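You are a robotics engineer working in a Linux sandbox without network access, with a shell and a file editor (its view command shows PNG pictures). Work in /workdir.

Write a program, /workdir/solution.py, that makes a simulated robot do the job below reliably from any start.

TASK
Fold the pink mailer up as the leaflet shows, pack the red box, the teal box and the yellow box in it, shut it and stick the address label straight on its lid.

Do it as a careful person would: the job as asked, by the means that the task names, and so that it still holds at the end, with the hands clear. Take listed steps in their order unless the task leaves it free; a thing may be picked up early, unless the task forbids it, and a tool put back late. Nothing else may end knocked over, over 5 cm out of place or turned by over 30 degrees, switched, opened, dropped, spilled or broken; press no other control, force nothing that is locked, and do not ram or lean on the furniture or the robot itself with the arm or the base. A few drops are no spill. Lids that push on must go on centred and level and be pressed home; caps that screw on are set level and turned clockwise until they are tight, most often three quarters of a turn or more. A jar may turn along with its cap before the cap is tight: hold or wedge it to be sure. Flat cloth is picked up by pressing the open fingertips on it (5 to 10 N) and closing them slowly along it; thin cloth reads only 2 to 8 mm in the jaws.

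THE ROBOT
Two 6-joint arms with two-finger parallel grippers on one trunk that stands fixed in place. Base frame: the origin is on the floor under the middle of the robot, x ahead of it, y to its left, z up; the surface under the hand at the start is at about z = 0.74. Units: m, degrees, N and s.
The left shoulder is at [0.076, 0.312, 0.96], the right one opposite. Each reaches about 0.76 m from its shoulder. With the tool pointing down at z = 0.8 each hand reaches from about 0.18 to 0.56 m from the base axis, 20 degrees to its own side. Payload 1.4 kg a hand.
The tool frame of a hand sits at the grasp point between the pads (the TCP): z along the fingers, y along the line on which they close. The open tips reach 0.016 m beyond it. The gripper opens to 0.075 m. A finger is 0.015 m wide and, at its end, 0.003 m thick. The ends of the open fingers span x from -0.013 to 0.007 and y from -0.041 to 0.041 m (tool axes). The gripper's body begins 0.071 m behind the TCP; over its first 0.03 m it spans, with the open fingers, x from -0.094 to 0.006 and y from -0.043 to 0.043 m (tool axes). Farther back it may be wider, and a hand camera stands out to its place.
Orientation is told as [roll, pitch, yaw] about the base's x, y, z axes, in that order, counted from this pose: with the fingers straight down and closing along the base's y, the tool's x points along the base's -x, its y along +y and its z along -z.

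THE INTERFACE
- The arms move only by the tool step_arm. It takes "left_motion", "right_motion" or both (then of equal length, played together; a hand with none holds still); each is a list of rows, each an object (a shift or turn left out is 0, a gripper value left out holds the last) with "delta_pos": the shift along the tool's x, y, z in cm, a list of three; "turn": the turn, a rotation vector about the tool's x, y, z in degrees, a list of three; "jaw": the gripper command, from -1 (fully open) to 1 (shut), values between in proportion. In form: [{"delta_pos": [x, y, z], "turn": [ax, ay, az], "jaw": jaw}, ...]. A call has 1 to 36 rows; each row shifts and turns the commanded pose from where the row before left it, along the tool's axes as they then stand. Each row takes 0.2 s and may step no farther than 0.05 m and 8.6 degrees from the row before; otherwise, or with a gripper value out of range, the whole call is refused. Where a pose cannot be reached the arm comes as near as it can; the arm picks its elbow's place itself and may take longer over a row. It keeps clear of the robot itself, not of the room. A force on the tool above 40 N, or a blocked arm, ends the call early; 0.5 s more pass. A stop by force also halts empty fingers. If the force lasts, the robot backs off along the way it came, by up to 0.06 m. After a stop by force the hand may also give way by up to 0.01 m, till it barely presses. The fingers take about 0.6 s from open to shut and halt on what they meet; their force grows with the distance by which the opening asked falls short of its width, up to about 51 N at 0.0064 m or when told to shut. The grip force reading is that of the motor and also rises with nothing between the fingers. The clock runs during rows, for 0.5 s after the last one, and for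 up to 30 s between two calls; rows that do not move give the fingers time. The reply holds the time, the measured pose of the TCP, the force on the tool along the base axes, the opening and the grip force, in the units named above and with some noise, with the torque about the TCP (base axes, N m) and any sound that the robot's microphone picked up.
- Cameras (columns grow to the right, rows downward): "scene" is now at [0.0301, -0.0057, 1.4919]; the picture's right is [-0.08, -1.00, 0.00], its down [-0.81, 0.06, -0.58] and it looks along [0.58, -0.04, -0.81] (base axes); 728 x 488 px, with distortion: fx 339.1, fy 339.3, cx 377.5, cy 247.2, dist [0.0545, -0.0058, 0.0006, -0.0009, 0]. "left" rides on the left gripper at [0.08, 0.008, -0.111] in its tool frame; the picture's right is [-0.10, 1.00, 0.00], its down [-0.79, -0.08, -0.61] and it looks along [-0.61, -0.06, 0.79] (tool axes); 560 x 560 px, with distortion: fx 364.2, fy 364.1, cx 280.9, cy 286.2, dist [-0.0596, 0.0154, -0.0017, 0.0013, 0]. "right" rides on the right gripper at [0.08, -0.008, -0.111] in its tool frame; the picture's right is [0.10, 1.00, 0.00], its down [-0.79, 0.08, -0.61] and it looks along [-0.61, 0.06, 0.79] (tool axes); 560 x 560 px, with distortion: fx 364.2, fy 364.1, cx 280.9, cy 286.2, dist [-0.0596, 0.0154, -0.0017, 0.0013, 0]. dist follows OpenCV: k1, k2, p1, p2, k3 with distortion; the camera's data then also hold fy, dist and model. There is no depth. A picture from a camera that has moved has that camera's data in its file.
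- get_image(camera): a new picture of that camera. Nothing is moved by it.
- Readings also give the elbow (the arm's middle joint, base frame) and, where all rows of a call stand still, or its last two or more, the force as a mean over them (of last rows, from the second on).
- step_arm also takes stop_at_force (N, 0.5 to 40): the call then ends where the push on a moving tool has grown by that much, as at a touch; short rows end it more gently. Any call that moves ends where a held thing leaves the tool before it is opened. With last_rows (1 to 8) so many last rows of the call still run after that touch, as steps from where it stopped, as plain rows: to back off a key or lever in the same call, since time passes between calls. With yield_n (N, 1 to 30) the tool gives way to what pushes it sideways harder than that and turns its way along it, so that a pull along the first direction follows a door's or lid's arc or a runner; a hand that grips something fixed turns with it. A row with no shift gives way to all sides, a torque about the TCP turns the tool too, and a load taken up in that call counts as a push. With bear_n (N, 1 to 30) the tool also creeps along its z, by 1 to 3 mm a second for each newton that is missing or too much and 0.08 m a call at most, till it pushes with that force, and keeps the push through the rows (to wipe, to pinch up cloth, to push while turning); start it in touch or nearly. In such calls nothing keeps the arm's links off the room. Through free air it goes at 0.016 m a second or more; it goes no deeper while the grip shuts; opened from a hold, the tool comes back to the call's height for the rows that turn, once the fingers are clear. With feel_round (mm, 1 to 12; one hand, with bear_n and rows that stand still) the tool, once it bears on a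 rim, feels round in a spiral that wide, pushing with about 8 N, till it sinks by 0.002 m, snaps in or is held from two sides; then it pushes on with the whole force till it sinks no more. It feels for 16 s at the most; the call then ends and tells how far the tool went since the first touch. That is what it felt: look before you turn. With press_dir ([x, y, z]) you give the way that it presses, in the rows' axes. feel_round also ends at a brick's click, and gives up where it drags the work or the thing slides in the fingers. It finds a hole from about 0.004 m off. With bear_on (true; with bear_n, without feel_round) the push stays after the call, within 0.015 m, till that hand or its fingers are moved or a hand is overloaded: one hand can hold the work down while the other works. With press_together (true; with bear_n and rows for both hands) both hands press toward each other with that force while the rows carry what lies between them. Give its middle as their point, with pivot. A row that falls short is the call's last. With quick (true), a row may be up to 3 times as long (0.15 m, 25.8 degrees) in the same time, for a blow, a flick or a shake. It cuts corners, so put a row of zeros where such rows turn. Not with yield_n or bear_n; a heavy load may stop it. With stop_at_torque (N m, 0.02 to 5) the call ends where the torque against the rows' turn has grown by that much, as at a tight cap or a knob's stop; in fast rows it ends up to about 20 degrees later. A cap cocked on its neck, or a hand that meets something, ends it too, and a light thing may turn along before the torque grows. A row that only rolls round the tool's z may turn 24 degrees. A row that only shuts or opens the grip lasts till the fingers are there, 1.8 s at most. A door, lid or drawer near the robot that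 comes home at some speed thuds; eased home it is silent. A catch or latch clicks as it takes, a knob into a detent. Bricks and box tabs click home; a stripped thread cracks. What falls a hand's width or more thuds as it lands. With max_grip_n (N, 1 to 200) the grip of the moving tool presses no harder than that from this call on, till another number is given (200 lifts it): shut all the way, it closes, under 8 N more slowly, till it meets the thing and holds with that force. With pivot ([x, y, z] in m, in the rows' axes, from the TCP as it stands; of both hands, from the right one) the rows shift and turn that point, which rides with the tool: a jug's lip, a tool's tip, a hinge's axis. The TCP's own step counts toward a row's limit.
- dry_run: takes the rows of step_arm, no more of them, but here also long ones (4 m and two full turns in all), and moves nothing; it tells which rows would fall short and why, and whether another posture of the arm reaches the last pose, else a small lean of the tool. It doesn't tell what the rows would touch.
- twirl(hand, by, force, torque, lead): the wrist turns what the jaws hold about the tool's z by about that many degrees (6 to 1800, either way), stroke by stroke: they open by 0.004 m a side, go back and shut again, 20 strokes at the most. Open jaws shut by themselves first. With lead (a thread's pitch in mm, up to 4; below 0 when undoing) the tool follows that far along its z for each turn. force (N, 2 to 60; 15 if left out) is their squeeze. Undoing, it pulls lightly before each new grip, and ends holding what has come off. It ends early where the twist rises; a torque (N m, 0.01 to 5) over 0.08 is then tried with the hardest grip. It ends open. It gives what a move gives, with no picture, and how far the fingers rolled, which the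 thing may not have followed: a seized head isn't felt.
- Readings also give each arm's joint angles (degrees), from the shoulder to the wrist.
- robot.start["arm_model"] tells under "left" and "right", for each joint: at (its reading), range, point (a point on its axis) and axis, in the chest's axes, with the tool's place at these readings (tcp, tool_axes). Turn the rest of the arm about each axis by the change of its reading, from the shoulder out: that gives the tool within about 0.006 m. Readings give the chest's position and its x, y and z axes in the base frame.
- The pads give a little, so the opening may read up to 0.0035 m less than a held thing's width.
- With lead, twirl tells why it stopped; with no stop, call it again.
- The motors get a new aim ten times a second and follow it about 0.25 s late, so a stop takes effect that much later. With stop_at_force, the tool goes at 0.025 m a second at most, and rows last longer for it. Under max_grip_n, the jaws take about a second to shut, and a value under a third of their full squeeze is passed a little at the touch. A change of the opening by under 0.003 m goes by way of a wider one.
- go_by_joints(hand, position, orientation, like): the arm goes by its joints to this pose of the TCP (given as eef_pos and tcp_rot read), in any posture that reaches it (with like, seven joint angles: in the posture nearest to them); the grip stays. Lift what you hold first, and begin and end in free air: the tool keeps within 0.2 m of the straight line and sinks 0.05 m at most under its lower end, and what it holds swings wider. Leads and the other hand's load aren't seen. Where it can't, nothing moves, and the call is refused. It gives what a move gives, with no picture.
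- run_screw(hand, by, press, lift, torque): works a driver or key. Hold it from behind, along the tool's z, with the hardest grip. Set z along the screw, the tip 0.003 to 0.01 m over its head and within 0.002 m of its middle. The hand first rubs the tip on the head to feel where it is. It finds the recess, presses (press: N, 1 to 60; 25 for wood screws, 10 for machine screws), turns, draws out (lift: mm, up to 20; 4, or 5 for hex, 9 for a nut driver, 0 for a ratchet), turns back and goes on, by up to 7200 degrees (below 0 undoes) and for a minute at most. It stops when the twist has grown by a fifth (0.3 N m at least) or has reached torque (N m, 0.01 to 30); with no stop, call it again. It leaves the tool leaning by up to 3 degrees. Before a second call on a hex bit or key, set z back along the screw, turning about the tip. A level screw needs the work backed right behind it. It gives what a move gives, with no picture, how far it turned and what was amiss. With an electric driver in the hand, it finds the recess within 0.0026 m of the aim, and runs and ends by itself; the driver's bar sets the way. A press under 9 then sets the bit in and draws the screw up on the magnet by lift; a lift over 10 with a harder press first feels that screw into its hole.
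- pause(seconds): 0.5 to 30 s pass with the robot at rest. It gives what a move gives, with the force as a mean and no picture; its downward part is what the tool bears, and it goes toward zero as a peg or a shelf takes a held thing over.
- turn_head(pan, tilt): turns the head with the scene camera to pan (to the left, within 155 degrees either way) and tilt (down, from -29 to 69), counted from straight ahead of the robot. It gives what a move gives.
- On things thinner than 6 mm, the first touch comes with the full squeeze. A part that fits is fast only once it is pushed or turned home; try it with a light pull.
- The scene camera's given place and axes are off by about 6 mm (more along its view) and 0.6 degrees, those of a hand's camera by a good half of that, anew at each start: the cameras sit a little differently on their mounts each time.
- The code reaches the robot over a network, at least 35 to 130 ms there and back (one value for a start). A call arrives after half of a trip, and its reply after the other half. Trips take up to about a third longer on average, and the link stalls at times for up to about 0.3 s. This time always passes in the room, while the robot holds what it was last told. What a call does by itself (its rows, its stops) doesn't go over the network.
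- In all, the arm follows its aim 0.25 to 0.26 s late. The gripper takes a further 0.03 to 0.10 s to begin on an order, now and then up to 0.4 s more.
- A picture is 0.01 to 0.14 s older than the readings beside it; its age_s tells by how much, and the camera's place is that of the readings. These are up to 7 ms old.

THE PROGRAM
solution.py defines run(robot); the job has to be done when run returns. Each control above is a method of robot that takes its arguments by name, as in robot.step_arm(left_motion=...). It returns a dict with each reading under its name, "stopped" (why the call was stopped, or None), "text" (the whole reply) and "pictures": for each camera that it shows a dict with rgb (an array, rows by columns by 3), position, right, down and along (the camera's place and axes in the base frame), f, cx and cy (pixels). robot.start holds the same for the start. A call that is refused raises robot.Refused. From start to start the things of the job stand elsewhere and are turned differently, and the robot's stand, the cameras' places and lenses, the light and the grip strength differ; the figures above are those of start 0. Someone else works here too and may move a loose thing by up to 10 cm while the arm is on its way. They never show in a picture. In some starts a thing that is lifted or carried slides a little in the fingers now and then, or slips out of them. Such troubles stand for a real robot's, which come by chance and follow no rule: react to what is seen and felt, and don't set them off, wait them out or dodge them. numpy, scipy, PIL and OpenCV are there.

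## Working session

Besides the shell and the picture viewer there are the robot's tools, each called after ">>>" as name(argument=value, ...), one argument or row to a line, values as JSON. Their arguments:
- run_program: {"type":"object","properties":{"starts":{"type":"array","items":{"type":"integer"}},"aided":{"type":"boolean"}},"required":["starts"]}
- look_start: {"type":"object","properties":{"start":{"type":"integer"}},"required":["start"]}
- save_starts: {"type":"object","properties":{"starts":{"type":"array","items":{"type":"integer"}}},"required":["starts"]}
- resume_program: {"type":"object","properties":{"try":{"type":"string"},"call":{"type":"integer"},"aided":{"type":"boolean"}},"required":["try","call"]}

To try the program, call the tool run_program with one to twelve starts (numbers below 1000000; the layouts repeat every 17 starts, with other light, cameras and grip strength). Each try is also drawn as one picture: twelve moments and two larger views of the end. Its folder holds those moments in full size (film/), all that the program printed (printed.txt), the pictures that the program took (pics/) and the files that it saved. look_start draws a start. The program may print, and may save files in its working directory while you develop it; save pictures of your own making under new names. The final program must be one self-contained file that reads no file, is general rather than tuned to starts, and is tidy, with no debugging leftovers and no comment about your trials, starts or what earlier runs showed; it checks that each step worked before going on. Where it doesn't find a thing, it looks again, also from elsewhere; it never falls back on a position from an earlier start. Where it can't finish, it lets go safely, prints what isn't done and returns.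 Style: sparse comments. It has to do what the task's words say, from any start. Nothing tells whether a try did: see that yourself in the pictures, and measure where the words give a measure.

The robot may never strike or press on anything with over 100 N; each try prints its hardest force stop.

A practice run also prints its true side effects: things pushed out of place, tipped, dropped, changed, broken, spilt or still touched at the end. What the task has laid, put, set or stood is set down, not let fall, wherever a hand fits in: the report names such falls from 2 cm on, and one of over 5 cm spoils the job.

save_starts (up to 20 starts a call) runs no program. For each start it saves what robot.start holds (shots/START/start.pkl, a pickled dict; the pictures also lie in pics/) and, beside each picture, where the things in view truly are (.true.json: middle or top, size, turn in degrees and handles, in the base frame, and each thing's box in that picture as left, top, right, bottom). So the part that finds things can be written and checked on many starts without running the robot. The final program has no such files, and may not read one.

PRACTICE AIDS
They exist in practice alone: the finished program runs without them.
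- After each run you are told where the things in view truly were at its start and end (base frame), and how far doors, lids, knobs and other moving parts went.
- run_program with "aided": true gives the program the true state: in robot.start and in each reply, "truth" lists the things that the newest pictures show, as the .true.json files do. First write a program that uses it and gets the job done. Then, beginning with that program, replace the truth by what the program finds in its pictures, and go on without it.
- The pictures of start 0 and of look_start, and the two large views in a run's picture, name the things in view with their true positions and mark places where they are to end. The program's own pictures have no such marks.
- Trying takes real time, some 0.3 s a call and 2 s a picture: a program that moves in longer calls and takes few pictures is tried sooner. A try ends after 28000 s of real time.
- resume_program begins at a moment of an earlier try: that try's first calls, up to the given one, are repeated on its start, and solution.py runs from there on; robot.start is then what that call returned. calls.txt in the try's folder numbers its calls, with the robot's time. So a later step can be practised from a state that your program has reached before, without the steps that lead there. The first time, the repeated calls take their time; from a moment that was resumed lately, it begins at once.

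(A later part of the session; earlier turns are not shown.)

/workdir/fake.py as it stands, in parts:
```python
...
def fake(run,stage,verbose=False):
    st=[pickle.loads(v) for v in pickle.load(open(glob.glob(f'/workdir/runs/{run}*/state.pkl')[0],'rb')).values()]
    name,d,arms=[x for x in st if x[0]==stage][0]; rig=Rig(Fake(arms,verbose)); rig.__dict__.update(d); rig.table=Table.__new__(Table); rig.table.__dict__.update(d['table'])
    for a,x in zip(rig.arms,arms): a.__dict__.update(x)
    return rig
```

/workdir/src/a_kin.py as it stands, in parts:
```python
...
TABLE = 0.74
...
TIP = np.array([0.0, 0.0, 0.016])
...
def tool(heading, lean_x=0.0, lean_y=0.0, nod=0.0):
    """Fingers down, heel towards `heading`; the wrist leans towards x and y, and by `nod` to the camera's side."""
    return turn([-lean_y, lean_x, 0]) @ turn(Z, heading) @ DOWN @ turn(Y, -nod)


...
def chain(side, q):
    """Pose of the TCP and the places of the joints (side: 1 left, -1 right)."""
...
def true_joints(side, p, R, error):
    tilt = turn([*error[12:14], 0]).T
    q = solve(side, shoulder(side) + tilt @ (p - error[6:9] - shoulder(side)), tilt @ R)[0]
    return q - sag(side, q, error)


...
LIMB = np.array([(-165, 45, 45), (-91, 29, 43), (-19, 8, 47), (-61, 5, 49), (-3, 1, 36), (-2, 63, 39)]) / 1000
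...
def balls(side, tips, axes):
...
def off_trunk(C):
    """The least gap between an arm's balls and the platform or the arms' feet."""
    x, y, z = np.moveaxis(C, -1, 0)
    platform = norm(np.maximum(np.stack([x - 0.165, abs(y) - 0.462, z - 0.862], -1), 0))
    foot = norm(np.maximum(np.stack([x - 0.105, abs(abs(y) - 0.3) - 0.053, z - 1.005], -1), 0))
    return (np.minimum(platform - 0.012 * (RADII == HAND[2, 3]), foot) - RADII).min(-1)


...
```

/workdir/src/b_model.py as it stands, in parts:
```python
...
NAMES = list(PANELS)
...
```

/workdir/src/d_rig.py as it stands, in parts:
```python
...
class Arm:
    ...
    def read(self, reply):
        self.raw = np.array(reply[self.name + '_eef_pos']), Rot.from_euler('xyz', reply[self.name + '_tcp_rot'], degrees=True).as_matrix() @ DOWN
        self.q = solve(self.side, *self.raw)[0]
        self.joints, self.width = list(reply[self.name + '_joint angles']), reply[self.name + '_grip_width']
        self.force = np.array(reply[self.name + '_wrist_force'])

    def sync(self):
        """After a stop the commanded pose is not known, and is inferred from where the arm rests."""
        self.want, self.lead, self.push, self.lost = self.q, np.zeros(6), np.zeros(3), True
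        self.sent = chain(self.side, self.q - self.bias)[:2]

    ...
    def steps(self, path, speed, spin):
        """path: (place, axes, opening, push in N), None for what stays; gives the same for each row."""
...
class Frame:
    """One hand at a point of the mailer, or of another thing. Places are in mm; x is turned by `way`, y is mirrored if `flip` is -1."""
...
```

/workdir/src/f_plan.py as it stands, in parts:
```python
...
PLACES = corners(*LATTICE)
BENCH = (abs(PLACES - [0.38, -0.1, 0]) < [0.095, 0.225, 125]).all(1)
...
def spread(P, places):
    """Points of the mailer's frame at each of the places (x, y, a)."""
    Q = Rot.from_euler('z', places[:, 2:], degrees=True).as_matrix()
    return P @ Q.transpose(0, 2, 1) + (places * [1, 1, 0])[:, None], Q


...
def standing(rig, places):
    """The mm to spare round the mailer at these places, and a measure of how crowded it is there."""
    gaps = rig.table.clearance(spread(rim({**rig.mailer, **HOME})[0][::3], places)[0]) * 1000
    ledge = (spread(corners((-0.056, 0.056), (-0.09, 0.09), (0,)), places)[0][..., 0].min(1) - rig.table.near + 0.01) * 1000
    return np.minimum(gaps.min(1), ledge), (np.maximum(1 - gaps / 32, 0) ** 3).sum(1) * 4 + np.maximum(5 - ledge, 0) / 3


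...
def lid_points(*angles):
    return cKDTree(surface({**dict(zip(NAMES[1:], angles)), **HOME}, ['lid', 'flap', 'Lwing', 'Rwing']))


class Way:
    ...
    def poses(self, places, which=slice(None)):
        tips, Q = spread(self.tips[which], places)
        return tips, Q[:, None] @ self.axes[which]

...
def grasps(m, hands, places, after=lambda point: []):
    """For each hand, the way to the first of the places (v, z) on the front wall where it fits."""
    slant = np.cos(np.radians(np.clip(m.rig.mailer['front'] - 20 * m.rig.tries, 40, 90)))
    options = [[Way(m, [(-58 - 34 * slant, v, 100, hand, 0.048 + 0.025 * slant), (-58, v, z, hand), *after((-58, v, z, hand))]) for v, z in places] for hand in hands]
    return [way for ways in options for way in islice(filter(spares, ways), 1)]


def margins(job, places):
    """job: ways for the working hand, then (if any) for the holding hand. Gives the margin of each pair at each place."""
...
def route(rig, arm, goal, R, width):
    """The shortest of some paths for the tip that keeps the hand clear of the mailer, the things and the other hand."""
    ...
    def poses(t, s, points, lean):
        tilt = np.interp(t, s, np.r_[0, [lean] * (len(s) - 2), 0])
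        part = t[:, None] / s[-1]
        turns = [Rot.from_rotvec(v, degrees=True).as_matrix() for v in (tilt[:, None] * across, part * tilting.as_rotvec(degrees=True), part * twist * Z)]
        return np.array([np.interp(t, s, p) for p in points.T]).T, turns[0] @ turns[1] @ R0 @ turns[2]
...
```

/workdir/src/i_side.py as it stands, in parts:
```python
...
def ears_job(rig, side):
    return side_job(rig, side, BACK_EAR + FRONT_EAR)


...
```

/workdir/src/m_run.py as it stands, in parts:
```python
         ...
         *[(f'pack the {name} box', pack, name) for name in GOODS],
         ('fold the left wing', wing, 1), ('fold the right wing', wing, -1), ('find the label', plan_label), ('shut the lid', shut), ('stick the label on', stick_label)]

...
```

```bash
cd /workdir && cat > tmp/c3.py <<'E'
exec(open('/workdir/plan.py').read())
for s in (60,61,54,63,51):
    rig=fake(f'099_start{s}','crease the front wall'); print(s,{k:round(v) for k,v in rig.mailer.items() if abs(v)>1})
    P=PLACES[(standing(rig,PLACES)[0]>-2)&BENCH]
    for shy in (1,0):
        job=ears_job(rig,1)
        for ws in job:
            for w in ws: w.shy=w.shy and shy
        S=margins(job,P); k,i,j=np.unravel_index(S.argmax(),S.shape); print('  shy',shy,S.max().round(1),P[k],len(job[1]))
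    for w in (job[0][i],job[1][j]):
        here=P[k][None]; limb = balls(w.arm.side, *w.poses(here))[..., :len(LIMB), :] - (here * [1, 1, 0])[:, None, None]
        lid = lid_points(*map(rig.mailer.get, NAMES[1:])); Q=limb @ spread(w.tips, here)[1][:, None]
        d,n=lid.query(Q); g=(d-LIMB[:,2])[0]; kk=np.unravel_index(g.argmin(),g.shape)
        print('    ',np.array(kk),round(g.min()*1000),((Q[0][kk]-TABLE*Z)*1000).round(),((lid.data[n[0][kk]]-TABLE*Z)*1000).round())
E
python3 tmp/c3.py; sed -n 150,176p runs/099_start61/log.txt | grep -v "^led\|peek\|clamp" | cut -c1-150; grep -n "^goal" runs/099_start61/log.txt | head -14
```

```text
60 {'front': 79, 'back': 100, 'lid': -7, 'flap': 4, 'Lback ear': -41, 'Rfront ear': -2, 'Rback ear': -47, 'a': -37}
  shy 1 -0.2 [ 0.365 -0.12  10.   ] 16
  shy 0 15.3 [ 0.395 -0.08   0.   ] 16
     [18  5] -32 [ 27.  45. 228.] [ 34.  48. 227.]
     [1 5] 22 [   4. -170.  179.] [  41. -134.  148.]
61 {'front': 76, 'back': 100, 'lid': -8, 'flap': 4, 'Lfront ear': -2, 'Lback ear': -48, 'Rfront ear': -2, 'Rback ear': -89, 'a': 100}
  shy 1 0.1 [ 0.365 -0.16  10.   ] 16
  shy 0 14.3 [ 0.395 -0.14   0.   ] 16
     [18  5] -24 [ 23.  41. 228.] [ 37.  38. 227.]
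     [1 5] 28 [   5. -184.  172.] [  43. -134.  148.]
54 {'front': 76, 'back': 94, 'lid': -17, 'flap': 1, 'Lback ear': -41, 'Rback ear': -43, 'a': -40}
  shy 1 6.9 [ 0.395 -0.2    0.   ] 16
  shy 0 6.9 [ 0.395 -0.2    0.   ] 16
     [9 5] 25 [ 15. 141. 178.] [ 70. 134. 146.]
     [1 5] 55 [   2. -197.  165.] [  68. -136.  138.]
63 {'front': 76, 'back': 95, 'lid': -19, 'Lback ear': -39, 'Rfront ear': -1, 'Rback ear': -46, 'a': -29}
  shy 1 3.7 [ 0.35 -0.18  0.  ] 16
  shy 0 3.7 [ 0.35 -0.18  0.  ] 16
     [9 5] 28 [ 13. 140. 178.] [ 72. 134. 146.]
     [1 5] 55 [   3. -195.  166.] [  70. -136.  137.]
51 {'front': 76, 'back': 91, 'lid': -14, 'flap': 4, 'Lfront ear': -11, 'Lback ear': -35, 'Rfront ear': -10, 'Rback ear': -36, 'a': 11}
  shy 1 20.1 [ 0.395 -0.08   0.   ] 16
  shy 0 20.1 [ 0.395 -0.08   0.   ] 16
     [18  5] 24 [ 27.  45. 228.] [ 90.  46. 218.]
     [1 5] 48 [   4. -170.  179.] [  76. -134.  146.]
   look 60 s [4.1 12 -0.8] LFE-1 RFE1 F16 F52 294 1 | M453,-73,73 
goal [448 -80 74] -0.86 6.8 16
carry right -1 (-58, -45, 32, (90, 0, -10)) 25
   look 62 s [1.6 12.3 -1.4] LFE-1 RFE1 F16 F52 291 0.98 | M451,-73,73 
goal [448 -80 74] -0.47 6.8 16
carry right -1 (-58, -45, 32, (90, 0, -10)) 25
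   look 64 s [5.4 14.3 -0.8] LFE-1 RFE1 F16 F52 294 1 | M455,-71,73 
TROUBLE the mailer could not be brought within reach M455,-71,73 TF17
   look 65 s [0 0.1 0] LFE-1 RFE1 F16 F52 294 1 | M455,-71,73 
== fold the back wall (not yet): call 252 t 400.7 view 65 M455,-71,73 TF17 
55:goal [418 -80 74] -99 6.8 16
65:goal [425 -80 66] 3.61 6.8 8
74:goal [440 -80 74] 1.21 6.8 28
83:goal [425 -80 66] -0.86 6.8 8
92:goal [425 -80 66] 0.55 6.8 16
111:goal [448 -80 74] 1.4 6.8 26.36
120:goal [448 -80 74] -1.5 6.8 12
129:goal [448 -80 74] -0.3 6.8 16
138:goal [448 -80 74] -1.13 6.8 12
147:goal [448 -80 74] -0.19 6.8 12
156:goal [448 -80 74] -0.86 6.8 16
165:goal [448 -80 74] -0.47 6.8 16
178:goal [448 -80 74] -1.76 6.8 12
187:goal [410 -80 66] 0.25 6.8 8
```

```bash
cd /workdir && sed -n 163,212p runs/099_start54/log.txt | grep -v "^led\|clamp" | cut -c1-170; echo; for s in 58 62 63; do awk '/^-- fold the left ears in $/{p=1} /^-- fold the left ears in 1/{p=0} p' runs/099_start$s/log.txt | grep "^ear\|^back\|look\|ways" | tail -6 | cut -c1-170; echo; done
```

```text
   look 59 s [-1.8 2.6 -0.1] LBE-41 LFE-0 RBE-40 RFE0 B87 F1 F68 LID-21 464 1 | M382,-231,-1 
   ways 0 12 4.55
   peek 60 r [-1.5 2 0] e [0.1 -0.1 1.1 0 -0.1 0] 85 0.85 | M382,-231,-1
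   peek 61 l [1.9 -1.9 -0.4] e [-0.1 0.1 -0.2 0.2 -0.2 0] 102 0.82 | M382,-232,-1/1
ear      l c [51 53 7] d [23 19 2] w 0 F [0 5 2] | M377,-237,-2 BW129 LLW2 LID-29
back     l c [18 148 85] d [-1 0 0] w 0 F [1 -1 -2] | M374,-231,-1 LOW-2
   peek 62 l [-8.2 0 -0.1] e [0.3 0 0 0 -0.2 0] 229 0.95 | M374,-231,-1
ear      l c [-54 55 32] d [3 0 2] w 0 F [2 3 1] | M375,-229,1 BW93 LFE172 RBE-39
back     l c [-36 125 100] d [-1 1 -1] w 0 F [0 -1 -1] | M377,-230,-1/1 BW93 LFE95
   look 63 s [-4.3 0 0.1] LBE0 LFE86 RBE-39 RFE1 B92 F1 F68 LID-19 438 0.99 | M378,-231,-1 FW78 LID-20 RBE-39
== fold the left ears in (not yet): call 260 t 402.6 view 63 M378,-231,-1 FW78 LID-20 RBE-39 
-- fold the left ears in 1
goal [387 -220 0] 4.1 5.06 12
carry right 1 (-58, -45, 32, (-90, 0, 0)) 25
   peek 64 r [-0.2 -1 0] e [0 0 2 0.2 -0.2 0] 106 0.97 | M378,-231,-1
   look 65 s [-0.1 -0.4 -0.4] LBE-6 LFE86 RBE-39 RFE-0 B88 F2 F71 LID-20 378 1 | M384,-223,-1 
   ways 0 14 5.45
   peek 66 r [-0.7 0.7 -0.1] e [0 0 2.1 0.2 -0.3 0] 101 1 | M384,-223,-1
   peek 67 l [3.9 -2 -0.7] e [-0.2 0.1 -1.2 0.2 -0.1 0] 80 0.73 | M386,-223,-2/1
ear      l c [54 52 8] d [21 17 2] w 0 F [0 4 2] | M376,-229,-4 BW88 LBE62 LFE94
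back     l c [21 148 86] d [-2 1 0] w 0 F [1 -2 -1] | M372,-225,-2 LBE22 LFE94
   look 68 s [-9.6 -1.5 -0.4] LBE27 LFE86 RBE-38 RFE1 B92 F2 F68 LID-18 433 0.99 | M374,-224,-2 FW78 LID-21 RBE-39
== fold the left ears in (not yet): call 285 t 444.8 view 68 M374,-224,-2 FW78 LID-21 RBE-39 
-- fold the left ears in 2
goal [387 -211 0] 5.04 5.64 12
carry right 1 (-58, -45, 32, (90, 0, 0)) 25
   peek 69 r [-0.6 -0.2 0.1] e [0 0 1.5 -0.2 -0.1 0] 69 0.91 | M374,-224,-2
   look 70 s [-1.5 -6 -0.9] LBE21 LFE86 RBE-38 RFE-0 B89 F2 F72 LID-20 376 0.98 | M382,-219,-2 
   ways 0 12 6.01
   peek 71 r [-1.7 2.4 0] e [0.1 -0.1 0.9 0.1 -0.1 0] 79 0.99 | M382,-219,-2
   peek 72 l [3.5 2.3 -0.8] e [-0.1 -0.1 -1.4 0.3 -0.1 0] 89 0.73 | M385,-219,-2
ear      l c [53 57 8] d [3 2 1] w 0 F [-3 1 0] | M385,-220,-3 BW83 LBE172 LFE94
back     l c [21 152 86] d [-2 1 -2] w 0 F [2 0 -1] | M385,-219,-3 LFE94
   look 73 s [2.4 0 -0.7] LBE83 LFE86 RBE-38 RFE-1 B82 F2 F71 LID-18 405 0.99 | M385,-219,-3 FW78 LID-21 RBE-39

   ways 0 12 10.08
ear      l c [49 54 7] d [2 2 3] w 0 F [-2 2 0] | M378,-190,-1 BW83 LBE172 LFE-2 RFE-2
back     l c [16 150 85] d [1 2 1] w 0 F [1 -1 0] | M378,-190,0 LFE-2 RFE-2
ear      l c [-50 53 33] d [0 3 0] w 0 F [0 3 0] | M376,-188,2 BW84 LFE172 RBE-41 RFE-2
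back     l c [-32 123 101] d [0 -1 0] w 0 F [0 -1 -1] | M378,-188,1 BW84 LFE93 RFE-2
   look 61 s [-0.7 1.2 1] LBE74 LFE86 RBE-42 RFE0 B83 F-0 F69 LID-17 459 0.99 | M378,-188,1 FW78 RBE-41 RFE-2

   ways 0 12 5.02
ear      l c [51 56 8] d [7 -1 9] w 0 F [-2 1 1] | M454,-57,19 BW70 LBE172 LFE-10 LID-5 RFE-3
back     l c [17 151 86] d [1 2 1] w 0 F [0 -2 -2] | M453,-57,19 LFE-10 RFE-4
ear      l c [-45 55 31] d [2 -1 2] w 0 F [1 3 0] | M451,-56,21 BW75 LFE172 RBE-15 RFE-5
back     l c [-27 125 99] d [2 -1 3] w 0 F [1 0 -1] | M451,-56,20 RFE-4
   look 64 s [-0.6 1 0.1] LBE78 LFE86 RBE-16 RFE-1 B76 F1 F67 LID-5 432 1 | M451,-56,20 RFE-7

   ways 0 12 4.05
ear      l c [49 54 6] d [4 1 1] w 0 F [-4 2 0] | M355,-183,0/1 BW84 LBE172
back     l c [16 149 84] d [2 -2 -1] w 0 F [0 0 0] | M355,-182,0 
ear      l c [-46 54 33] d [1 0 1] w 0 F [1 3 0] | M355,-180,2 BW84 LFE172 RBE-40
back     l c [-28 124 101] d [3 -1 0] w 0 F [0 1 -1] | M354,-181,2 BW84
   look 67 s [0.3 0.9 1.1] LBE75 LFE86 RBE-42 RFE1 B84 F1 F70 LID-19 461 1 | M354,-181,2 FW75 RBE-40
```

```bash
cd /workdir && sed -n 445,520p runs/099_start54/log.txt | grep -v "^led\|clamp" | cut -c1-150; echo; sed -n 14,42p runs/099_start60/log.txt | cut -c1-150 | grep -v "^squeeze\|dragged"; echo; sed -n 30,57p runs/099_start63/log.txt | cut -c1-150| grep -v "^squeeze\|dragged"
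```

```text
!! route left 22 2 [1 18] 126.99 11.23 10.64 68.3 13.77
!! room left -3 None
   >> ['the left forearm leant on something, up to 22 N', 'stopped in row 14 (left hand): the arm was blocked; the commanded pose is now the measured 
   ways 1 0 11.67
   peek 123 l [-6.3 -1.1 -0.8] e [0.3 0 2.4 -0.1 -0.1 0] 144 0.92 | M342,-82,79
lower    l c [-32 7 69] d [-6 -2 4] w 0 F [1 3 1] | M347,-65,77 LID87 TF8
off      l c [18 6 157] d [2 -1 -3] w 0 F [-1 -2 1] | M347,-65,77 BW88 LID46 TF8
   peek 124 r [-2.6 18.4 -2.1] e [0.1 -0.7 2 0 0 0] 126 0.75 | M347,-65,77
   miss left [0.3 -5.5 25.6] [0.4 -0.3 7.3]
   peek 125 l [0.7 16.7 -1.4] e [0 -0.7 2.9 -0.1 0.1 0] 70 0.49 | M347,-65,77
fork     l c [22 6 58] d [-4 -3 21] w 74.8 F [2 0 10] | M347,-73,78 BW91 LID81 TF8
crease   r c [-82 10 98] d [1 3 -2] w 69.7 F [0 0 2] | M347,-73,78 BW91 LID81 TF8
crease   r c [-80 10 60] d [2 3 -1] w 69.7 F [-1 0 2] | M347,-73,78 BW91 LID88 TF12
crease   r c [-76 9 41] d [5 3 2] w 69.9 F [0 0 5] | M347,-73,78 BW91 LID88 TF42
crease   r c [-61 9 28] d [-1 4 8] w 69.9 F [-14 3 18] | M347,-73,78 BW91 LID87 TF68
crease   r c [-86 10 25] d [6 3 5] w 69.7 F [0 -1 1] | M347,-73,78 BW91 LID88 TF48
away     r c [-110 11 40] d [2 1 1] w 69.7 F [0 0 -1] | M347,-73,78 BW91 LID88 TF32
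edge     r c [-92 10 40] d [3 -1 0] w 69.7 F [0 0 0] | M347,-73,78 BW91 LID88 TF32
      back [20.5 -2.8 83.5] [24.6 0.1 62]
edge     r c [-80 10 48] d [8 -1 4] w 69.7 F [-1 -1 -1] | M347,-73,78 BW91 LID88 TF32
      back [23 -2.8 88.6] [27.3 0.1 66.4]
edge     r c [-54 9 61] d [10 -1 4] w 69.7 F [-1 1 0] | M348,-71,77 BW91 LID88 TF34
      back [25.3 -4.6 94.9] [32 0.1 71.9]
edge     r c [-32 8 70] d [5 1 1] w 69.7 F [-1 0 1] | M348,-68,76 BW91 LID88 TF31
      back [28.8 -5.4 96.4] [34.4 0.1 74.1]
down     l c [27 6 67] d [-6 -6 21] w 74.5 F [5 1 12] | M348,-68,76 BW91 LID88 TF31
      front [-41.3 0.2 75] 116.3
down     l c [23 6 61] d [-7 -6 21] w 74.5 F [4 1 14] | M348,-68,76 BW91 LID88 TF31
      front [-41.2 0.2 75] 104.47
down     l c [23 6 61] d [-7 -6 20] w 74.5 F [3 2 12] | M348,-68,76 BW91 LID88 TF31
      front [-41.1 0.2 75] 103.29
down     l c [23 6 61] d [-7 -6 19] w 74.5 F [3 2 14] | M348,-68,76 BW91 LID88 TF31
      front [-41 0.1 75.1] 102.54
down     l c [23 6 61] d [-6 -6 19] w 74.2 F [2 0 18] | M348,-68,76 BW91 LID88 TF31
      front [-40.9 0.1 75.1] 102.01
out      r c [-77 10 76] d [2 3 -1] w 69.7 F [0 0 -1] | M348,-68,76 BW91 LID88 TF31
home     l c [22 6 52] d [-8 -7 20] w 74.5 F [0 1 16] | M348,-68,76 BW91 LID88 TF31
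off      l c [38 6 128] d [1 2 -4] w 75.1 F [0 0 -2] | M348,-67,76 BW91 LID76 TF31
   closed 0.45 0.81 BW91 LID56 TF31
   look 127 s [-0.5 15.8 -3.4] F27 LID59 383 0.92 | M348,-67,76 BW91 LID56 TF31
== shut the lid (not yet): call 604 t 942.2 view 127 M348,-67,76 BW91 LID56 TF31 t[26 -41 12]-179/0 y[30 29 11]179/0 r[-26 5 11]179/0? a[-458 -190 75]
-- shut the lid 1
   ways 1 0 11.67
   peek 128 l [-2.5 -2.2 0] e [0.1 0.1 -0.2 -0.1 -0.1 0] 146 0.8 | M348,-67,76
lower    l c [-32 2 72] d [1 0 -1] w 0 F [1 2 0] | M348,-67,76 BW91 LID83 TF31
off      l c [17 2 160] d [3 0 -4] w 0 F [0 -2 1] | M348,-67,76 BW91 LID56 TF31
   peek 129 r [-0.9 0.7 -0.4] e [0 0 2.3 0.1 0.1 0] 115 0.66 | M348,-67,76
   peek 130 l [-0.1 -2.3 -0.7] e [0 0.1 1.1 -0.2 0 0] 92 0.55 | M348,-67,76
fork     l c [21 2 61] d [4 0 -4] w 74.8 F [1 3 1] | M348,-68,76 BW91 LID79 TF31
crease   r c [-100 2 98] d [1 2 -2] w 69.7 F [0 0 0] | M348,-68,76 BW91 LID79 TF31
crease   r c [-98 2 60] d [1 2 -2] w 69.7 F [0 0 0] | M348,-68,76 BW91 LID81 TF33
crease   r c [-94 2 41] d [1 2 -2] w 69.7 F [0 -1 1] | M348,-68,76 BW91 LID87 TF38
crease   r c [-79 2 28] d [4 0 2] w 69.9 F [-3 2 3] | M351,-60,77 BW91 LID87 TF58
crease   r c [-104 2 25] d [2 1 0] w 69.7 F [1 -1 -1] | M351,-60,77 BW91 LID84 TF38
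away     r c [-128 2 40] d [1 -1 1] w 69.7 F [0 0 -1] | M351,-61,77 BW91 LID81 TF32
edge     r c [-110 2 40] d [0 0 -2] w 69.7 F [-2 1 0] | M348,-66,75 BW91 LID78 TF35
      back [24 -0.5 59.2] [24.6 0.1 62]
edge     r c [-98 2 48] d [0 1 -1] w 69.7 F [-2 2 -1] | M348,-62,75 BW91 LID69 TF53
      back [28 1.1 64.1] [27.3 0.1 66.4]
edge     r c [-72 2 61] d [-2 1 -2] w 69.7 F [-3 0 -2] | M348,-62,75 BW91 LID54 TF84
      back [33 1.8 70.8] [32 0.1 71.9]
edge     r c [-50 2 70] d [-1 2 -4] w 69.7 F [-3 1 -1] | M347,-66,75 BW91 LID43 TF112
      back [33.5 2 77] [34.4 0.1 74.1]
down     l c [26 2 69] d [-1 2 6] w 74.8 F [2 2 1] | M345,-72,75 BW91 LID51 TF119
      front [-51.8 2.3 67.4] 99.49
down     l c [23 2 64] d [2 2 9] w 74.8 F [5 2 7] | M345,-71,75 BW91 LID58 TF118
      front [-53.8 2.8 66.1] 91.83
down     l c [23 2 64] d [3 2 8] w 75.1 F [5 2 9] | M345,-71,75 BW91 LID58 TF118
      front [-53.9 2.9 66.1] 91.27
down     l c [23 2 64] d [3 2 8] w 75.1 F [6 1 10] | M345,-71,75 BW91 LID58 TF118
      front [-53.9 2.9 66] 90.8
out      r c [-95 2 76] d [0 4 -1] w 69.7 F [0 0 -2] | M346,-69,76 BW91 LID70 TF104
home     l c [22 2 54] d [5 2 -4] w 74.8 F [2 1 6] | M346,-70,76 BW91 LID91 TF89
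off      l c [37 2 130] d [2 0 -4] w 74.8 F [1 2 -1] | M346,-70,76 BW91 LID91 TF89
   ** moved purple gift board [1 5 0]
   closed 0.76 0.56 BW91 LID91 TF89

== draw the mailer clear: call 54 t 60.8 view 28 M345,-153,-16  
-- raise the front wall 
goal [380 -160 -40] -3.61 14.7 34.36
drag [-25 175 0] [195 -50 0] 25
   look 29 s [0 -0.3 0] 226 0.95 | M345,-153,-16 
   look 30 s [3.3 -8.2 -4] 293 1 | M372,-166,-36 
   ways 9 20 10.27
   ways 7 0 19.2
   peek 31 r [-0.3 1.9 0] e [0 -0.1 0 0.1 -0.1 0] 68 0.96 | M372,-166,-36
rolled   r c [-56 46 0] d [8 -2 -8] w 47.3 F [-1 -2 24] | M370,-164,-35 FW13
   peek 32 r [-3.1 3.5 0.8] e [0.1 -0.1 -1.6 0 0.1 0] F13 60 0.86 | M369,-164,-35
   pinch 0.7 4.2 -14.2 FW13
   look 33 s [-2.7 2.3 0.6] F9 291 1 | M369,-164,-35 
   ways 9 20 7.75
   peek 34 r [-5.3 0.5 -0.3] e [0.2 0 -0.7 0 0 0] 83 0.94 | M369,-164,-35
press    r c [27 -58 1] d [1 -1 -2] w 0 F [0 -1 18] | M369,-164,-35 FW13
   peek 35 l [-2.3 2.3 -0.6] e [0.1 -0.1 -0.1 0 0.1 0] 79 0.85 | M369,-164,-35
swing    l c [-107 60 22] d [-3 -1 -2] w 0 F [-1 -1 -1] | M369,-164,-35 FW27
swing    l c [-97 60 34] d [-8 -1 -6] w 0 F [-3 0 0] | M369,-164,-35 FW35
swing    l c [-90 60 39] d [-10 0 -7] w 0 F [-7 2 2] | M370,-165,-36 FW39
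swing    l c [-86 59 41] d [21 -1 15] w 0 F [-2 0 -1] | M370,-165,-36 FW80
swing    l c [-48 59 48] d [29 4 18] w 0 F [-2 0 0] | M370,-165,-36 FW42
back     l c [-109 60 90] d [4 -2 2] w 0 F [2 0 0] | M370,-165,-36 FW42
   look 36 s [0.8 -0.8 -0.8] LFE5 RFE3 F35 291 1 | M370,-165,-36 
== raise the front wall (not yet): call 91 t 126.8 view 36 M370,-165,-36  
-- raise the front wall 1
   ways 9 22 9.25

   look 34 s [1.8 -5.8 -0.6] 294 1 | M380,-206,-36 
   ways 9 20 13.67
   ways 7 0 17.83
   peek 35 r [0.1 2 0.3] e [0 -0.1 0.3 0 0 0] 61 0.87 | M380,-206,-36
rolled   r c [-54 46 0] d [10 0 -7] w 49.7 F [0 0 24] | M378,-204,-36 FW10
   peek 36 r [-1.9 3.3 0.6] e [0.1 -0.1 -1 0.1 0.1 0] F10 60 0.86 | M378,-204,-36
   pinch 0.7 6.5 -11.8 FW10
   >> ['stopped in row 1 (right hand): the force on the tool passed its limit at 40 N (the readings are from after the stop); the commanded pose is no
   peek 37 r [-1.8 2.9 0.3] e [0.1 -0.1 0.1 -0.1 -0.1 0] F9 61 0.88 | M378,-203,-36
   pinch 1.4 -20 -20 FW10
   >> ['stopped in row 1 (right hand): the force on the tool passed its limit at 40 N (the readings are from after the stop); the commanded pose is no
   peek 38 r [-2.9 2.7 0.4] e [0.1 -0.1 0.1 0 0 0] F11 60 0.86 | M378,-203,-36
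   pinch 0.2 -20 -20 FW10
   look 39 s [-2.7 3.2 0.4] F7 292 1 | M378,-203,-36 
   ways 9 20 12.18
   peek 40 r [-2.1 1.1 0.2] e [0.1 0 -1.9 -0.1 0 0] 87 0.98 | M378,-203,-36
press    r c [30 -55 2] d [2 0 -3] w 0 F [0 0 18] | M378,-203,-36 FW10
   peek 41 l [-2.2 0 -0.5] e [0.1 0 0.2 -0.2 -0.1 0] 97 0.97 | M378,-203,-36
swing    l c [-106 57 21] d [-5 -4 -5] w 0 F [-4 0 -1] | M378,-203,-36 FW19
swing    l c [-98 57 30] d [-9 -3 -5] w 0 F [-5 1 -1] | M378,-203,-36 FW28
swing    l c [-92 57 36] d [-6 -1 -2] w 0 F [-6 2 1] | M380,-204,-37 FW38
swing    l c [-81 57 43] d [28 -5 25] w 0 F [-2 1 0] | M380,-204,-37 FW40
back     l c [-107 57 90] d [6 -6 2] w 0 F [1 0 -1] | M380,-204,-37 FW36
   look 42 s [1.3 -1.2 -1.3] LFE6 RFE-0 F31 290 1 | M379,-204,-37 
== raise the front wall (not yet): call 120 t 175.1 view 42 M379,-204,-37  
-- raise the front wall 1
   ways 9 20 14.68
```

```bash
cd /workdir && sed -n 432,447p runs/099_start54/log.txt | cut -c1-330; grep -n "leant" runs/099*/log.txt | cut -c1-150; cat > tmp/c4.py <<'E'
exec(open('/workdir/plan.py').read())
rig=fake('099_start54','find the label')
print({k:round(v,3) for k,v in rig.mailer.items() if abs(v)>0.01 and k in 'x y a back lid flap front'.split()})
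L=[l for l in open('runs/099_start54/log.txt').read().split('\n')[430:447] if l.startswith('carry')][-1]; print(L)
pt=eval(L[L.index('('):L.rindex(')')+1]); flip=int(L.split()[2])
rig.mailer.update(x=0.342,y=-0.082,a=79)
m=Frame(rig,rig.left,flip=flip); w=grasps(m,[pt[3]],[pt[1:3]])[0]
note=lambda *a:None
p,R=m.path([w.points[0]])[0][:2]; a=rig.left
a.want=a.q=true_joints(1,p-R@TIP,R,a.error); a.sync(); print('q',a.q.round())
path=route(rig,a,np.array([0.23,0.33,0.96]),tool(0),0.05)
for p,R,*_ in a.steps(path,0.2,38):
    q=true_joints(1,p-R@TIP,R,a.error); C=balls(1,p[None],R[None]); print((p*1000).round(),q.round(),(off_trunk(C)*1000).round(),(chain(1,q)[2][1:4]*1000).round().tolist())
E
python3 tmp/c4.py
```

```text
goal [350 -80 80] -142.44 15.17 17.27
carry left 1 (-58, -45, 32, (-90, 0, 30)) 25
   peek 122 l [2 -5.7 0] e [-0.1 0.2 0.8 0 0 0] 72 0.88 | M370,-127,-12
clamp    l c [-55 -50 31] d [0 0 -1] w 1.1 F [-2 1 1] | M370,-127,-12 BW88
led      l c [-55 -51 33] d [-1 0 -2] w 1.1 F [-1 2 0] | M369,-127,-12 BW88
led      l c [-45 -63 33] d [-2 1 -2] w 1.1 F [0 0 0] | M363,-123,5 BW88
led      l c [-25 -79 33] d [-1 2 -3] w 1.1 F [-2 3 0] | M363,-128,22 BW88
led      l c [-6 -92 33] d [-1 1 -2] w 1.1 F [-2 2 0] | M359,-139,38 BW88
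led      l c [4 -78 33] d [1 3 -1] w 1.1 F [2 -2 1] | M353,-125,53 BW88
led      l c [8 -54 33] d [-1 2 -2] w 1.1 F [-1 2 -1] | M343,-106,66 BW88
led      l c [17 -21 33] d [1 0 -2] w 1.1 F [1 -2 -1] | M343,-84,78 BW88
led      l c [15 -18 33] d [1 -1 -1] w 1.1 F [0 -1 0] | M342,-82,78 BW88
led      l c [15 -18 33] d [0 -1 -1] w 1.1 F [1 -1 0] | M342,-82,78 BW88
!! route left 22 2 [1 18] 126.99 11.23 10.64 68.3 13.77
!! room left -3 None
   >> ['the left forearm leant on something, up to 22 N', 'stopped in row 14 (left hand): the arm was blocked; the commanded pose is now the measured one']
runs/099_start54/log.txt:447:   >> ['the left forearm leant on something, up to 22 N', 'stopped in row 14 (left hand): the arm was blocked; the comman
runs/099_start58/log.txt:422:   >> ['the left forearm leant on something, up to 15 N', 'stopped in row 20 (left hand): the arm was blocked; the comman
runs/099_start66/log.txt:375:   >> ['the left forearm leant on something, up to 80 N', 'stopped in row 20 (left hand): the arm was blocked; the comman
runs/099_start67/log.txt:409:   >> ['the left forearm leant on something, up to 14 N', 'stopped in row 21 (left hand): the arm was blocked (forearm on
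{'front': 87, 'back': np.float64(86.584), 'lid': np.float64(0.603), 'flap': np.float64(1.383), 'x': np.float64(0.372), 'y': np.float64(-0.124), 'a': np.float64(-10.56)}
carry left 1 (-58, -45, 32, (-90, 0, 30)) 25
q [ 61.  51.  59.  46. 112.  46.]
[ 375. -149.  870.] [ 61.  42.  71.  36. 114.  45.] [59.] [[154.0, 128.0, 1156.0], [273.0, -91.0, 1116.0], [292.0, -125.0, 1053.0]]
[ 375. -149.  900.] [ 62.  34.  80.  27. 116.  45.] [66.] [[139.0, 151.0, 1178.0], [256.0, -67.0, 1131.0], [278.0, -108.0, 1073.0]]
[ 375. -149.  930.] [ 62.  28.  88.  18. 117.  45.] [75.] [[126.0, 174.0, 1194.0], [240.0, -45.0, 1143.0], [265.0, -93.0, 1091.0]]
[ 375. -149.  960.] [ 63.  22.  94.  10. 119.  44.] [85.] [[114.0, 194.0, 1205.0], [225.0, -25.0, 1150.0], [252.0, -78.0, 1107.0]]
[ 375. -149.  990.] [ 64.  17. 100.   2. 121.  42.] [97.] [[103.0, 213.0, 1212.0], [213.0, -7.0, 1155.0], [242.0, -66.0, 1120.0]]
[ 375. -149. 1020.] [ 64.  13. 104.  -7. 122.  41.] [109.] [[95.0, 228.0, 1217.0], [202.0, 8.0, 1157.0], [232.0, -55.0, 1131.0]]
[ 364. -112. 1020.] [ 62.   5. 112.  -6. 120.  41.] [109.] [[81.0, 261.0, 1223.0], [194.0, 44.0, 1162.0], [226.0, -17.0, 1134.0]]
[ 352.  -76. 1020.] [ 60.  -3. 120.  -4. 117.  42.] [110.] [[64.0, 293.0, 1224.0], [185.0, 80.0, 1166.0], [219.0, 20.0, 1138.0]]
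[ 341.  -39. 1020.] [ 58. -11. 126.  -1. 114.  42.] [112.] [[44.0, 325.0, 1219.0], [177.0, 115.0, 1171.0], [213.0, 58.0, 1141.0]]
[ 330.   -2. 1020.] [ 54. -19. 131.   3. 110.  41.] [116.] [[21.0, 354.0, 1210.0], [167.0, 151.0, 1176.0], [207.0, 96.0, 1145.0]]
[ 319.   35. 1020.] [ 50. -27. 134.   8. 105.  40.] [120.] [[-5.0, 378.0, 1194.0], [157.0, 185.0, 1180.0], [200.0, 134.0, 1148.0]]
[ 308.   72. 1020.] [ 44. -36. 137.  14.  99.  38.] [120.] [[-37.0, 392.0, 1175.0], [146.0, 218.0, 1184.0], [194.0, 172.0, 1152.0]]
[ 297.  109. 1020.] [ 35. -43. 139.  21.  91.  34.] [81.] [[-71.0, 392.0, 1154.0], [134.0, 248.0, 1189.0], [188.0, 210.0, 1155.0]]
[ 286.  146. 1020.] [ 23. -48. 139.  29.  79.  28.] [45.] [[-104.0, 369.0, 1135.0], [122.0, 274.0, 1194.0], [182.0, 249.0, 1157.0]]
[ 275.  183. 1020.] [  6. -51. 137.  38.  65.  18.] [15.] [[-124.0, 320.0, 1126.0], [115.0, 294.0, 1201.0], [176.0, 287.0, 1160.0]]
[ 263.  219. 1020.] [-13. -49. 134.  49.  51.   2.] [12.] [[-114.0, 259.0, 1134.0], [119.0, 314.0, 1214.0], [171.0, 326.0, 1162.0]]
[ 252.  256. 1020.] [-32. -41. 129.  65.  40. -21.] [16.] [[-70.0, 219.0, 1160.0], [136.0, 347.0, 1229.0], [165.0, 365.0, 1163.0]]
[ 241.  293. 1020.] [-46. -30. 123.  81.  38. -45.] [20.] [[-17.0, 218.0, 1188.0], [153.0, 398.0, 1237.0], [159.0, 404.0, 1163.0]]
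[ 230.  330. 1020.] [-57. -20. 117.  91.  40. -63.] [33.] [[22.0, 241.0, 1208.0], [158.0, 451.0, 1237.0], [152.0, 443.0, 1164.0]]
[ 230.  330. 1011.] [-50. -23. 117.  85.  46. -52.] [41.] [[8.0, 237.0, 1204.0], [167.0, 429.0, 1245.0], [167.0, 430.0, 1170.0]]
[ 230.  330. 1003.] [-43. -24. 117.  80.  54. -42.] [49.] [[-4.0, 241.0, 1201.0], [178.0, 410.0, 1248.0], [184.0, 415.0, 1175.0]]
[230. 330. 994.] [-35. -24. 117.  77.  62. -34.] [55.] [[-11.0, 250.0, 1201.0], [191.0, 393.0, 1249.0], [201.0, 400.0, 1175.0]]
[230. 330. 986.] [-28. -23. 117.  76.  70. -27.] [62.] [[-12.0, 262.0, 1204.0], [208.0, 378.0, 1246.0], [219.0, 385.0, 1173.0]]
[230. 330. 977.] [-21. -20. 116.  75.  78. -21.] [68.] [[-7.0, 274.0, 1208.0], [227.0, 364.0, 1241.0], [238.0, 368.0, 1168.0]]
[230. 330. 969.] [-15. -17. 116.  75.  84. -15.] [73.] [[6.0, 286.0, 1213.0], [249.0, 350.0, 1233.0], [256.0, 352.0, 1159.0]]
[230. 330. 960.] [ -9. -12. 115.  75.  91. -10.] [79.] [[23.0, 294.0, 1218.0], [272.0, 335.0, 1221.0], [275.0, 336.0, 1147.0]]
```

```bash
cd /workdir && sed -n 409p runs/099_start67/log.txt; grep -h "leant" runs/09[5-8]*/log.txt | cut -c1-330 | sort | uniq | head -20; grep -n "blocked" runs/099_start6[67]/calls.txt | head; head -3 runs/099_start66/calls.txt; sed -n 362,378p runs/099_start66/log.txt | cut -c1-120; cat > tmp/c5.py <<'E'
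exec(open('/workdir/plan.py').read())
note=lambda *a:print(*a)
for s,pl in ((66,None),(67,None),(58,None),(54,None)):
    rig=fake(f'099_start{s}','find the label')
    LL=open(f'runs/099_start{s}/log.txt').read().split('\n'); k=[i for i,l in enumerate(LL) if 'leant' in l][0]
    L=[l for l in LL[:k] if l.startswith('carry')][-1]; M=[l for l in LL[:k] if l.startswith('led')][-1].split('| M')[1].split()[0].split('/')[0]
    pt=eval(L[L.index('('):L.rindex(')')+1]); flip=int(L.split()[2])
    G=[l for l in LL[:k] if l.startswith('goal')][-1]; g=np.array(G[G.index('[')+1:G.index(']')].split(),float)/[1000,1000,1]
    rig.mailer.update(zip('xya',g)); print(s,L,g)
    m=Frame(rig,rig.left,flip=flip); w=grasps(m,[pt[3]],[pt[1:3]])[0]
    p,R=m.path([w.points[0]])[0][:2]; a=rig.left
    a.want=a.q=true_joints(1,p-R@TIP,R,a.error); a.sync()
    path=route(rig,a,np.array([0.23,0.33,0.96]),tool(0),0.05)
    for i,(p,R,*_) in enumerate(a.steps(path,0.2,38),1):
        q=true_joints(1,p-R@TIP,R,a.error); C=balls(1,p[None],R[None])
        if i%3==0 or 12<i<22 and s==66: print(i,(p*1000).round(),q.round(),(off_trunk(C)*1000).round(),(chain(1,q)[2][1:4]*1000).round().tolist())
E
python3 tmp/c5.py
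```

```text
   >> ['the left forearm leant on something, up to 14 N', 'stopped in row 21 (left hand): the arm was blocked (forearm on something outside); the commanded pose is now the measured one']
   >> ['left hand out of reach, approached as far as the arm can: row 3 (row 3: the arm would meet the other arm; short by 0.029 m and 3.0 degrees)', 'the left upper arm leant on something, up to 5 N']
   >> ['right hand out of reach, approached as far as the arm can: row 10 (row 10: joint 4 at its end (1 is at the shoulder); short by 0.027 m and 5.0 degrees)', 'the right forearm leant on something, up to 30 N']
   >> ['the left forearm leant on something, up to 12 N', 'stopped in row 14 (left hand): the arm was blocked; the commanded pose is now the measured one']
   >> ['the left forearm leant on something, up to 26 N', 'stopped in row 14 (left hand): the arm was blocked; the commanded pose is now the measured one']
   >> ['the left forearm leant on something, up to 5 N']
   >> ['the left forearm leant on something, up to 6 N']
   >> ['the left forearm leant on something, up to 8 N']
   >> ['the left forearm leant on something, up to 9 N']
   >> ['the left upper arm leant on something, up to 6 N']
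   >> ['the right forearm leant on something, up to 21 N']
   >> ['the right forearm leant on something, up to 5 N']
1 1.2 s turn_head
2 3.6 s step_arm
3 4.4 s go_by_joints
   peek 105 l [2 -5.2 0.2] e [-0.1 0.2 0.8 0 -0.1 0] 74 0.9 | M381,-87,-10
clamp    l c [-55 -50 31] d [1 1 0] w 1.2 F [-1 2 0] | M381,-87,-11 BW89
led      l c [-55 -51 33] d [-1 1 0] w 1.2 F [1 0 0] | M380,-86,-10/1 BW89
led      l c [-36 -58 33] d [-2 0 -2] w 1.2 F [-1 1 0] | M384,-82,4 BW89
led      l c [-17 -64 33] d [-1 0 -2] w 1.2 F [-1 1 1] | M388,-80,20 BW89
led      l c [-2 -68 33] d [0 1 -2] w 1.2 F [-3 3 -1] | M384,-79,36 BW89
led      l c [7 -67 33] d [0 0 -2] w 1.2 F [-1 2 -1] | M375,-78,51 BW89
led      l c [11 -54 33] d [2 1 -1] w 1.2 F [0 -1 0] | M363,-69,65 BW89
led      l c [16 -36 33] d [0 -1 -2] w 1.2 F [-2 1 -1] | M351,-61,80 BW89
led      l c [18 -34 33] d [-2 -3 -2] w 1.2 F [0 0 0] | M351,-61,80 BW89
led      l c [19 -33 33] d [-2 -3 -2] w 1.2 F [-1 1 1] | M352,-60,80 BW89
!! route left 22 2 [1 18] 127.05 9.89 10.75 68.35 15.11
!! room left 0 None
   >> ['the left forearm leant on something, up to 80 N', 'stopped in row 20 (left hand): the arm was blocked; the comma
   ways 1 0 19.84
   peek 106 l [-5.9 -3.4 -0.9] e [0.2 0.1 2.6 -0.1 -0.1 0] 148 0.95 | M352,-60,80
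lower    l c [-34 6 69] d [-4 -1 3] w 0 F [1 0 0] | M355,-49,79 BW89 LID86 TF6
66 carry left 1 (-58, -45, 32, (-90, 0, 30)) 25 [ 0.35 -0.06 80.  ]
!! route left 21 2 [ 1 18] 126.64575135208258 9.918283620926506 11.23494623122174 67.99999999999997 15.081716379073496
3 [ 384. -127.  930.] [ 57.  27.  89.  20. 115.  43.] [79.] [[135.0, 183.0, 1195.0], [268.0, -25.0, 1141.0], [296.0, -68.0, 1087.0]]
6 [ 384. -127. 1020.] [ 59.  13. 106.  -5. 119.  39.] [112.] [[100.0, 234.0, 1218.0], [227.0, 25.0, 1155.0], [262.0, -34.0, 1126.0]]
9 [ 348.  -21. 1020.] [ 52. -10. 125.   1. 111.  39.] [112.] [[44.0, 321.0, 1220.0], [195.0, 126.0, 1170.0], [236.0, 73.0, 1137.0]]
12 [ 313.   84. 1020.] [ 38. -33. 137.  16.  96.  35.] [112.] [[-38.0, 378.0, 1180.0], [159.0, 221.0, 1183.0], [210.0, 181.0, 1147.0]]
13 [ 301.  119. 1020.] [ 30. -40. 138.  22.  88.  32.] [76.] [[-70.0, 376.0, 1161.0], [146.0, 250.0, 1188.0], [202.0, 217.0, 1150.0]]
14 [ 289.  154. 1020.] [ 19. -46. 138.  30.  79.  27.] [40.] [[-99.0, 356.0, 1144.0], [134.0, 274.0, 1193.0], [193.0, 253.0, 1153.0]]
15 [ 277.  189. 1020.] [  5. -49. 137.  38.  66.  18.] [13.] [[-117.0, 317.0, 1134.0], [125.0, 294.0, 1200.0], [185.0, 288.0, 1156.0]]
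16 [ 266.  225. 1020.] [-11. -48. 135.  47.  54.   5.] [10.] [[-112.0, 265.0, 1138.0], [125.0, 313.0, 1211.0], [177.0, 323.0, 1159.0]]
17 [ 254.  260. 1020.] [-28. -42. 130.  60.  43. -13.] [14.] [[-79.0, 225.0, 1155.0], [135.0, 340.0, 1225.0], [169.0, 359.0, 1162.0]]
18 [ 242.  295. 1020.] [-43. -33. 124.  75.  38. -35.] [19.] [[-32.0, 215.0, 1180.0], [148.0, 382.0, 1236.0], [162.0, 394.0, 1164.0]]
19 [ 230.  330. 1020.] [-54. -24. 119.  87.  38. -53.] [30.] [[9.0, 230.0, 1201.0], [155.0, 431.0, 1240.0], [154.0, 430.0, 1166.0]]
20 [ 230.  330. 1011.] [-47. -25. 118.  82.  46. -44.] [39.] [[-4.0, 231.0, 1198.0], [165.0, 413.0, 1246.0], [169.0, 418.0, 1172.0]]
21 [ 230.  330. 1003.] [-40. -26. 118.  79.  54. -36.] [47.] [[-12.0, 239.0, 1198.0], [177.0, 398.0, 1249.0], [186.0, 406.0, 1176.0]]
24 [230. 330. 977.] [-19. -19. 116.  76.  78. -17.] [67.] [[-3.0, 278.0, 1209.0], [233.0, 361.0, 1241.0], [242.0, 364.0, 1168.0]]
67 carry left 1 (-58, -45, 32, (-90, 0, 30)) 25 [ 0.35 -0.06 80.  ]
!! route left 21 2 [ 1 18] 126.64573926735825 9.916635991371267 11.25098532762689 67.99999999999997 15.083364008628735
3 [ 384. -127.  930.] [ 59.  28.  88.  19. 116.  46.] [79.] [[134.0, 178.0, 1194.0], [262.0, -33.0, 1142.0], [289.0, -78.0, 1090.0]]
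6 [ 384. -127. 1020.] [ 60.  13. 104.  -6. 121.  42.] [112.] [[100.0, 230.0, 1217.0], [221.0, 17.0, 1157.0], [255.0, -43.0, 1130.0]]
9 [ 348.  -21. 1020.] [ 54. -10. 124.  -0. 112.  43.] [112.] [[46.0, 320.0, 1220.0], [191.0, 119.0, 1173.0], [231.0, 65.0, 1142.0]]
12 [ 313.   84. 1020.] [ 41. -33. 136.  14.  98.  39.] [112.] [[-34.0, 381.0, 1181.0], [157.0, 216.0, 1186.0], [207.0, 173.0, 1153.0]]
15 [ 277.  189. 1020.] [  8. -49. 137.  36.  69.  23.] [13.] [[-117.0, 326.0, 1134.0], [123.0, 291.0, 1203.0], [184.0, 282.0, 1162.0]]
18 [ 242.  295. 1020.] [-42. -34. 124.  74.  38. -31.] [19.] [[-36.0, 214.0, 1178.0], [147.0, 378.0, 1238.0], [163.0, 392.0, 1167.0]]
21 [ 230.  330. 1003.] [-39. -26. 118.  78.  54. -32.] [47.] [[-15.0, 239.0, 1197.0], [176.0, 394.0, 1251.0], [187.0, 403.0, 1179.0]]
24 [230. 330. 977.] [-18. -20. 115.  75.  78. -13.] [67.] [[-6.0, 279.0, 1208.0], [232.0, 355.0, 1244.0], [244.0, 359.0, 1171.0]]
58 carry left 1 (-58, -45, 32, (-90, 0, 30)) 25 [ 0.35 -0.06 80.  ]
!! route left 21 2 [ 1 18] 126.64561879390482 9.915061997944258 11.27521200207874 67.99999999999997 15.084938002055743
3 [ 384. -127.  930.] [ 57.  28.  89.  21. 114.  40.] [79.] [[138.0, 181.0, 1194.0], [273.0, -25.0, 1138.0], [301.0, -67.0, 1083.0]]
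6 [ 384. -127. 1020.] [ 58.  13. 105.  -4. 118.  36.] [112.] [[103.0, 231.0, 1217.0], [232.0, 25.0, 1152.0], [267.0, -33.0, 1121.0]]
9 [ 348.  -21. 1020.] [ 51.  -9. 126.   1. 109.  37.] [112.] [[46.0, 317.0, 1221.0], [201.0, 126.0, 1166.0], [242.0, 74.0, 1132.0]]
12 [ 313.   84. 1020.] [ 37. -32. 137.  15.  94.  32.] [112.] [[-35.0, 372.0, 1184.0], [166.0, 220.0, 1179.0], [217.0, 182.0, 1141.0]]
15 [ 277.  189. 1020.] [  5. -47. 138.  37.  66.  16.] [13.] [[-111.0, 315.0, 1142.0], [135.0, 294.0, 1196.0], [193.0, 288.0, 1150.0]]
18 [ 242.  295. 1020.] [-41. -33. 125.  73.  38. -34.] [19.] [[-32.0, 220.0, 1183.0], [155.0, 382.0, 1230.0], [169.0, 394.0, 1159.0]]
21 [ 230.  330. 1003.] [-38. -24. 118.  78.  54. -36.] [47.] [[-10.0, 245.0, 1200.0], [185.0, 399.0, 1244.0], [194.0, 405.0, 1171.0]]
24 [230. 330. 977.] [-19. -17. 115.  76.  77. -19.] [67.] [[4.0, 281.0, 1212.0], [242.0, 361.0, 1237.0], [249.0, 364.0, 1163.0]]
54 carry left 1 (-58, -45, 32, (-90, 0, 30)) 25 [ 0.35 -0.08 80.  ]
!! route left 22 2 [ 1 18] 126.68697784869845 11.266751795924886 11.192955717451609 67.99999999999997 13.733248204075114
3 [ 384. -147.  930.] [ 61.  28.  87.  19. 117.  45.] [80.] [[129.0, 172.0, 1192.0], [248.0, -45.0, 1143.0], [273.0, -92.0, 1091.0]]
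6 [ 384. -147. 1020.] [ 63.  14. 104.  -7. 122.  41.] [112.] [[98.0, 226.0, 1216.0], [209.0, 8.0, 1157.0], [240.0, -54.0, 1131.0]]
9 [ 348.  -37. 1020.] [ 57. -10. 125.  -1. 114.  41.] [113.] [[46.0, 322.0, 1220.0], [181.0, 115.0, 1171.0], [219.0, 58.0, 1142.0]]
12 [ 313.   73. 1020.] [ 43. -35. 137.  14.  99.  37.] [121.] [[-36.0, 389.0, 1177.0], [149.0, 217.0, 1184.0], [198.0, 172.0, 1152.0]]
15 [ 277.  183. 1020.] [  7. -51. 137.  37.  66.  19.] [16.] [[-123.0, 321.0, 1127.0], [116.0, 294.0, 1201.0], [178.0, 286.0, 1160.0]]
18 [ 242.  293. 1020.] [-46. -31. 123.  80.  38. -44.] [20.] [[-19.0, 217.0, 1187.0], [151.0, 396.0, 1237.0], [158.0, 403.0, 1163.0]]
21 [ 230.  330. 1003.] [-43. -24. 117.  80.  54. -42.] [48.] [[-5.0, 239.0, 1201.0], [176.0, 408.0, 1248.0], [183.0, 414.0, 1175.0]]
24 [230. 330. 977.] [-21. -20. 116.  75.  78. -21.] [67.] [[-7.0, 274.0, 1207.0], [226.0, 364.0, 1241.0], [237.0, 368.0, 1168.0]]
```

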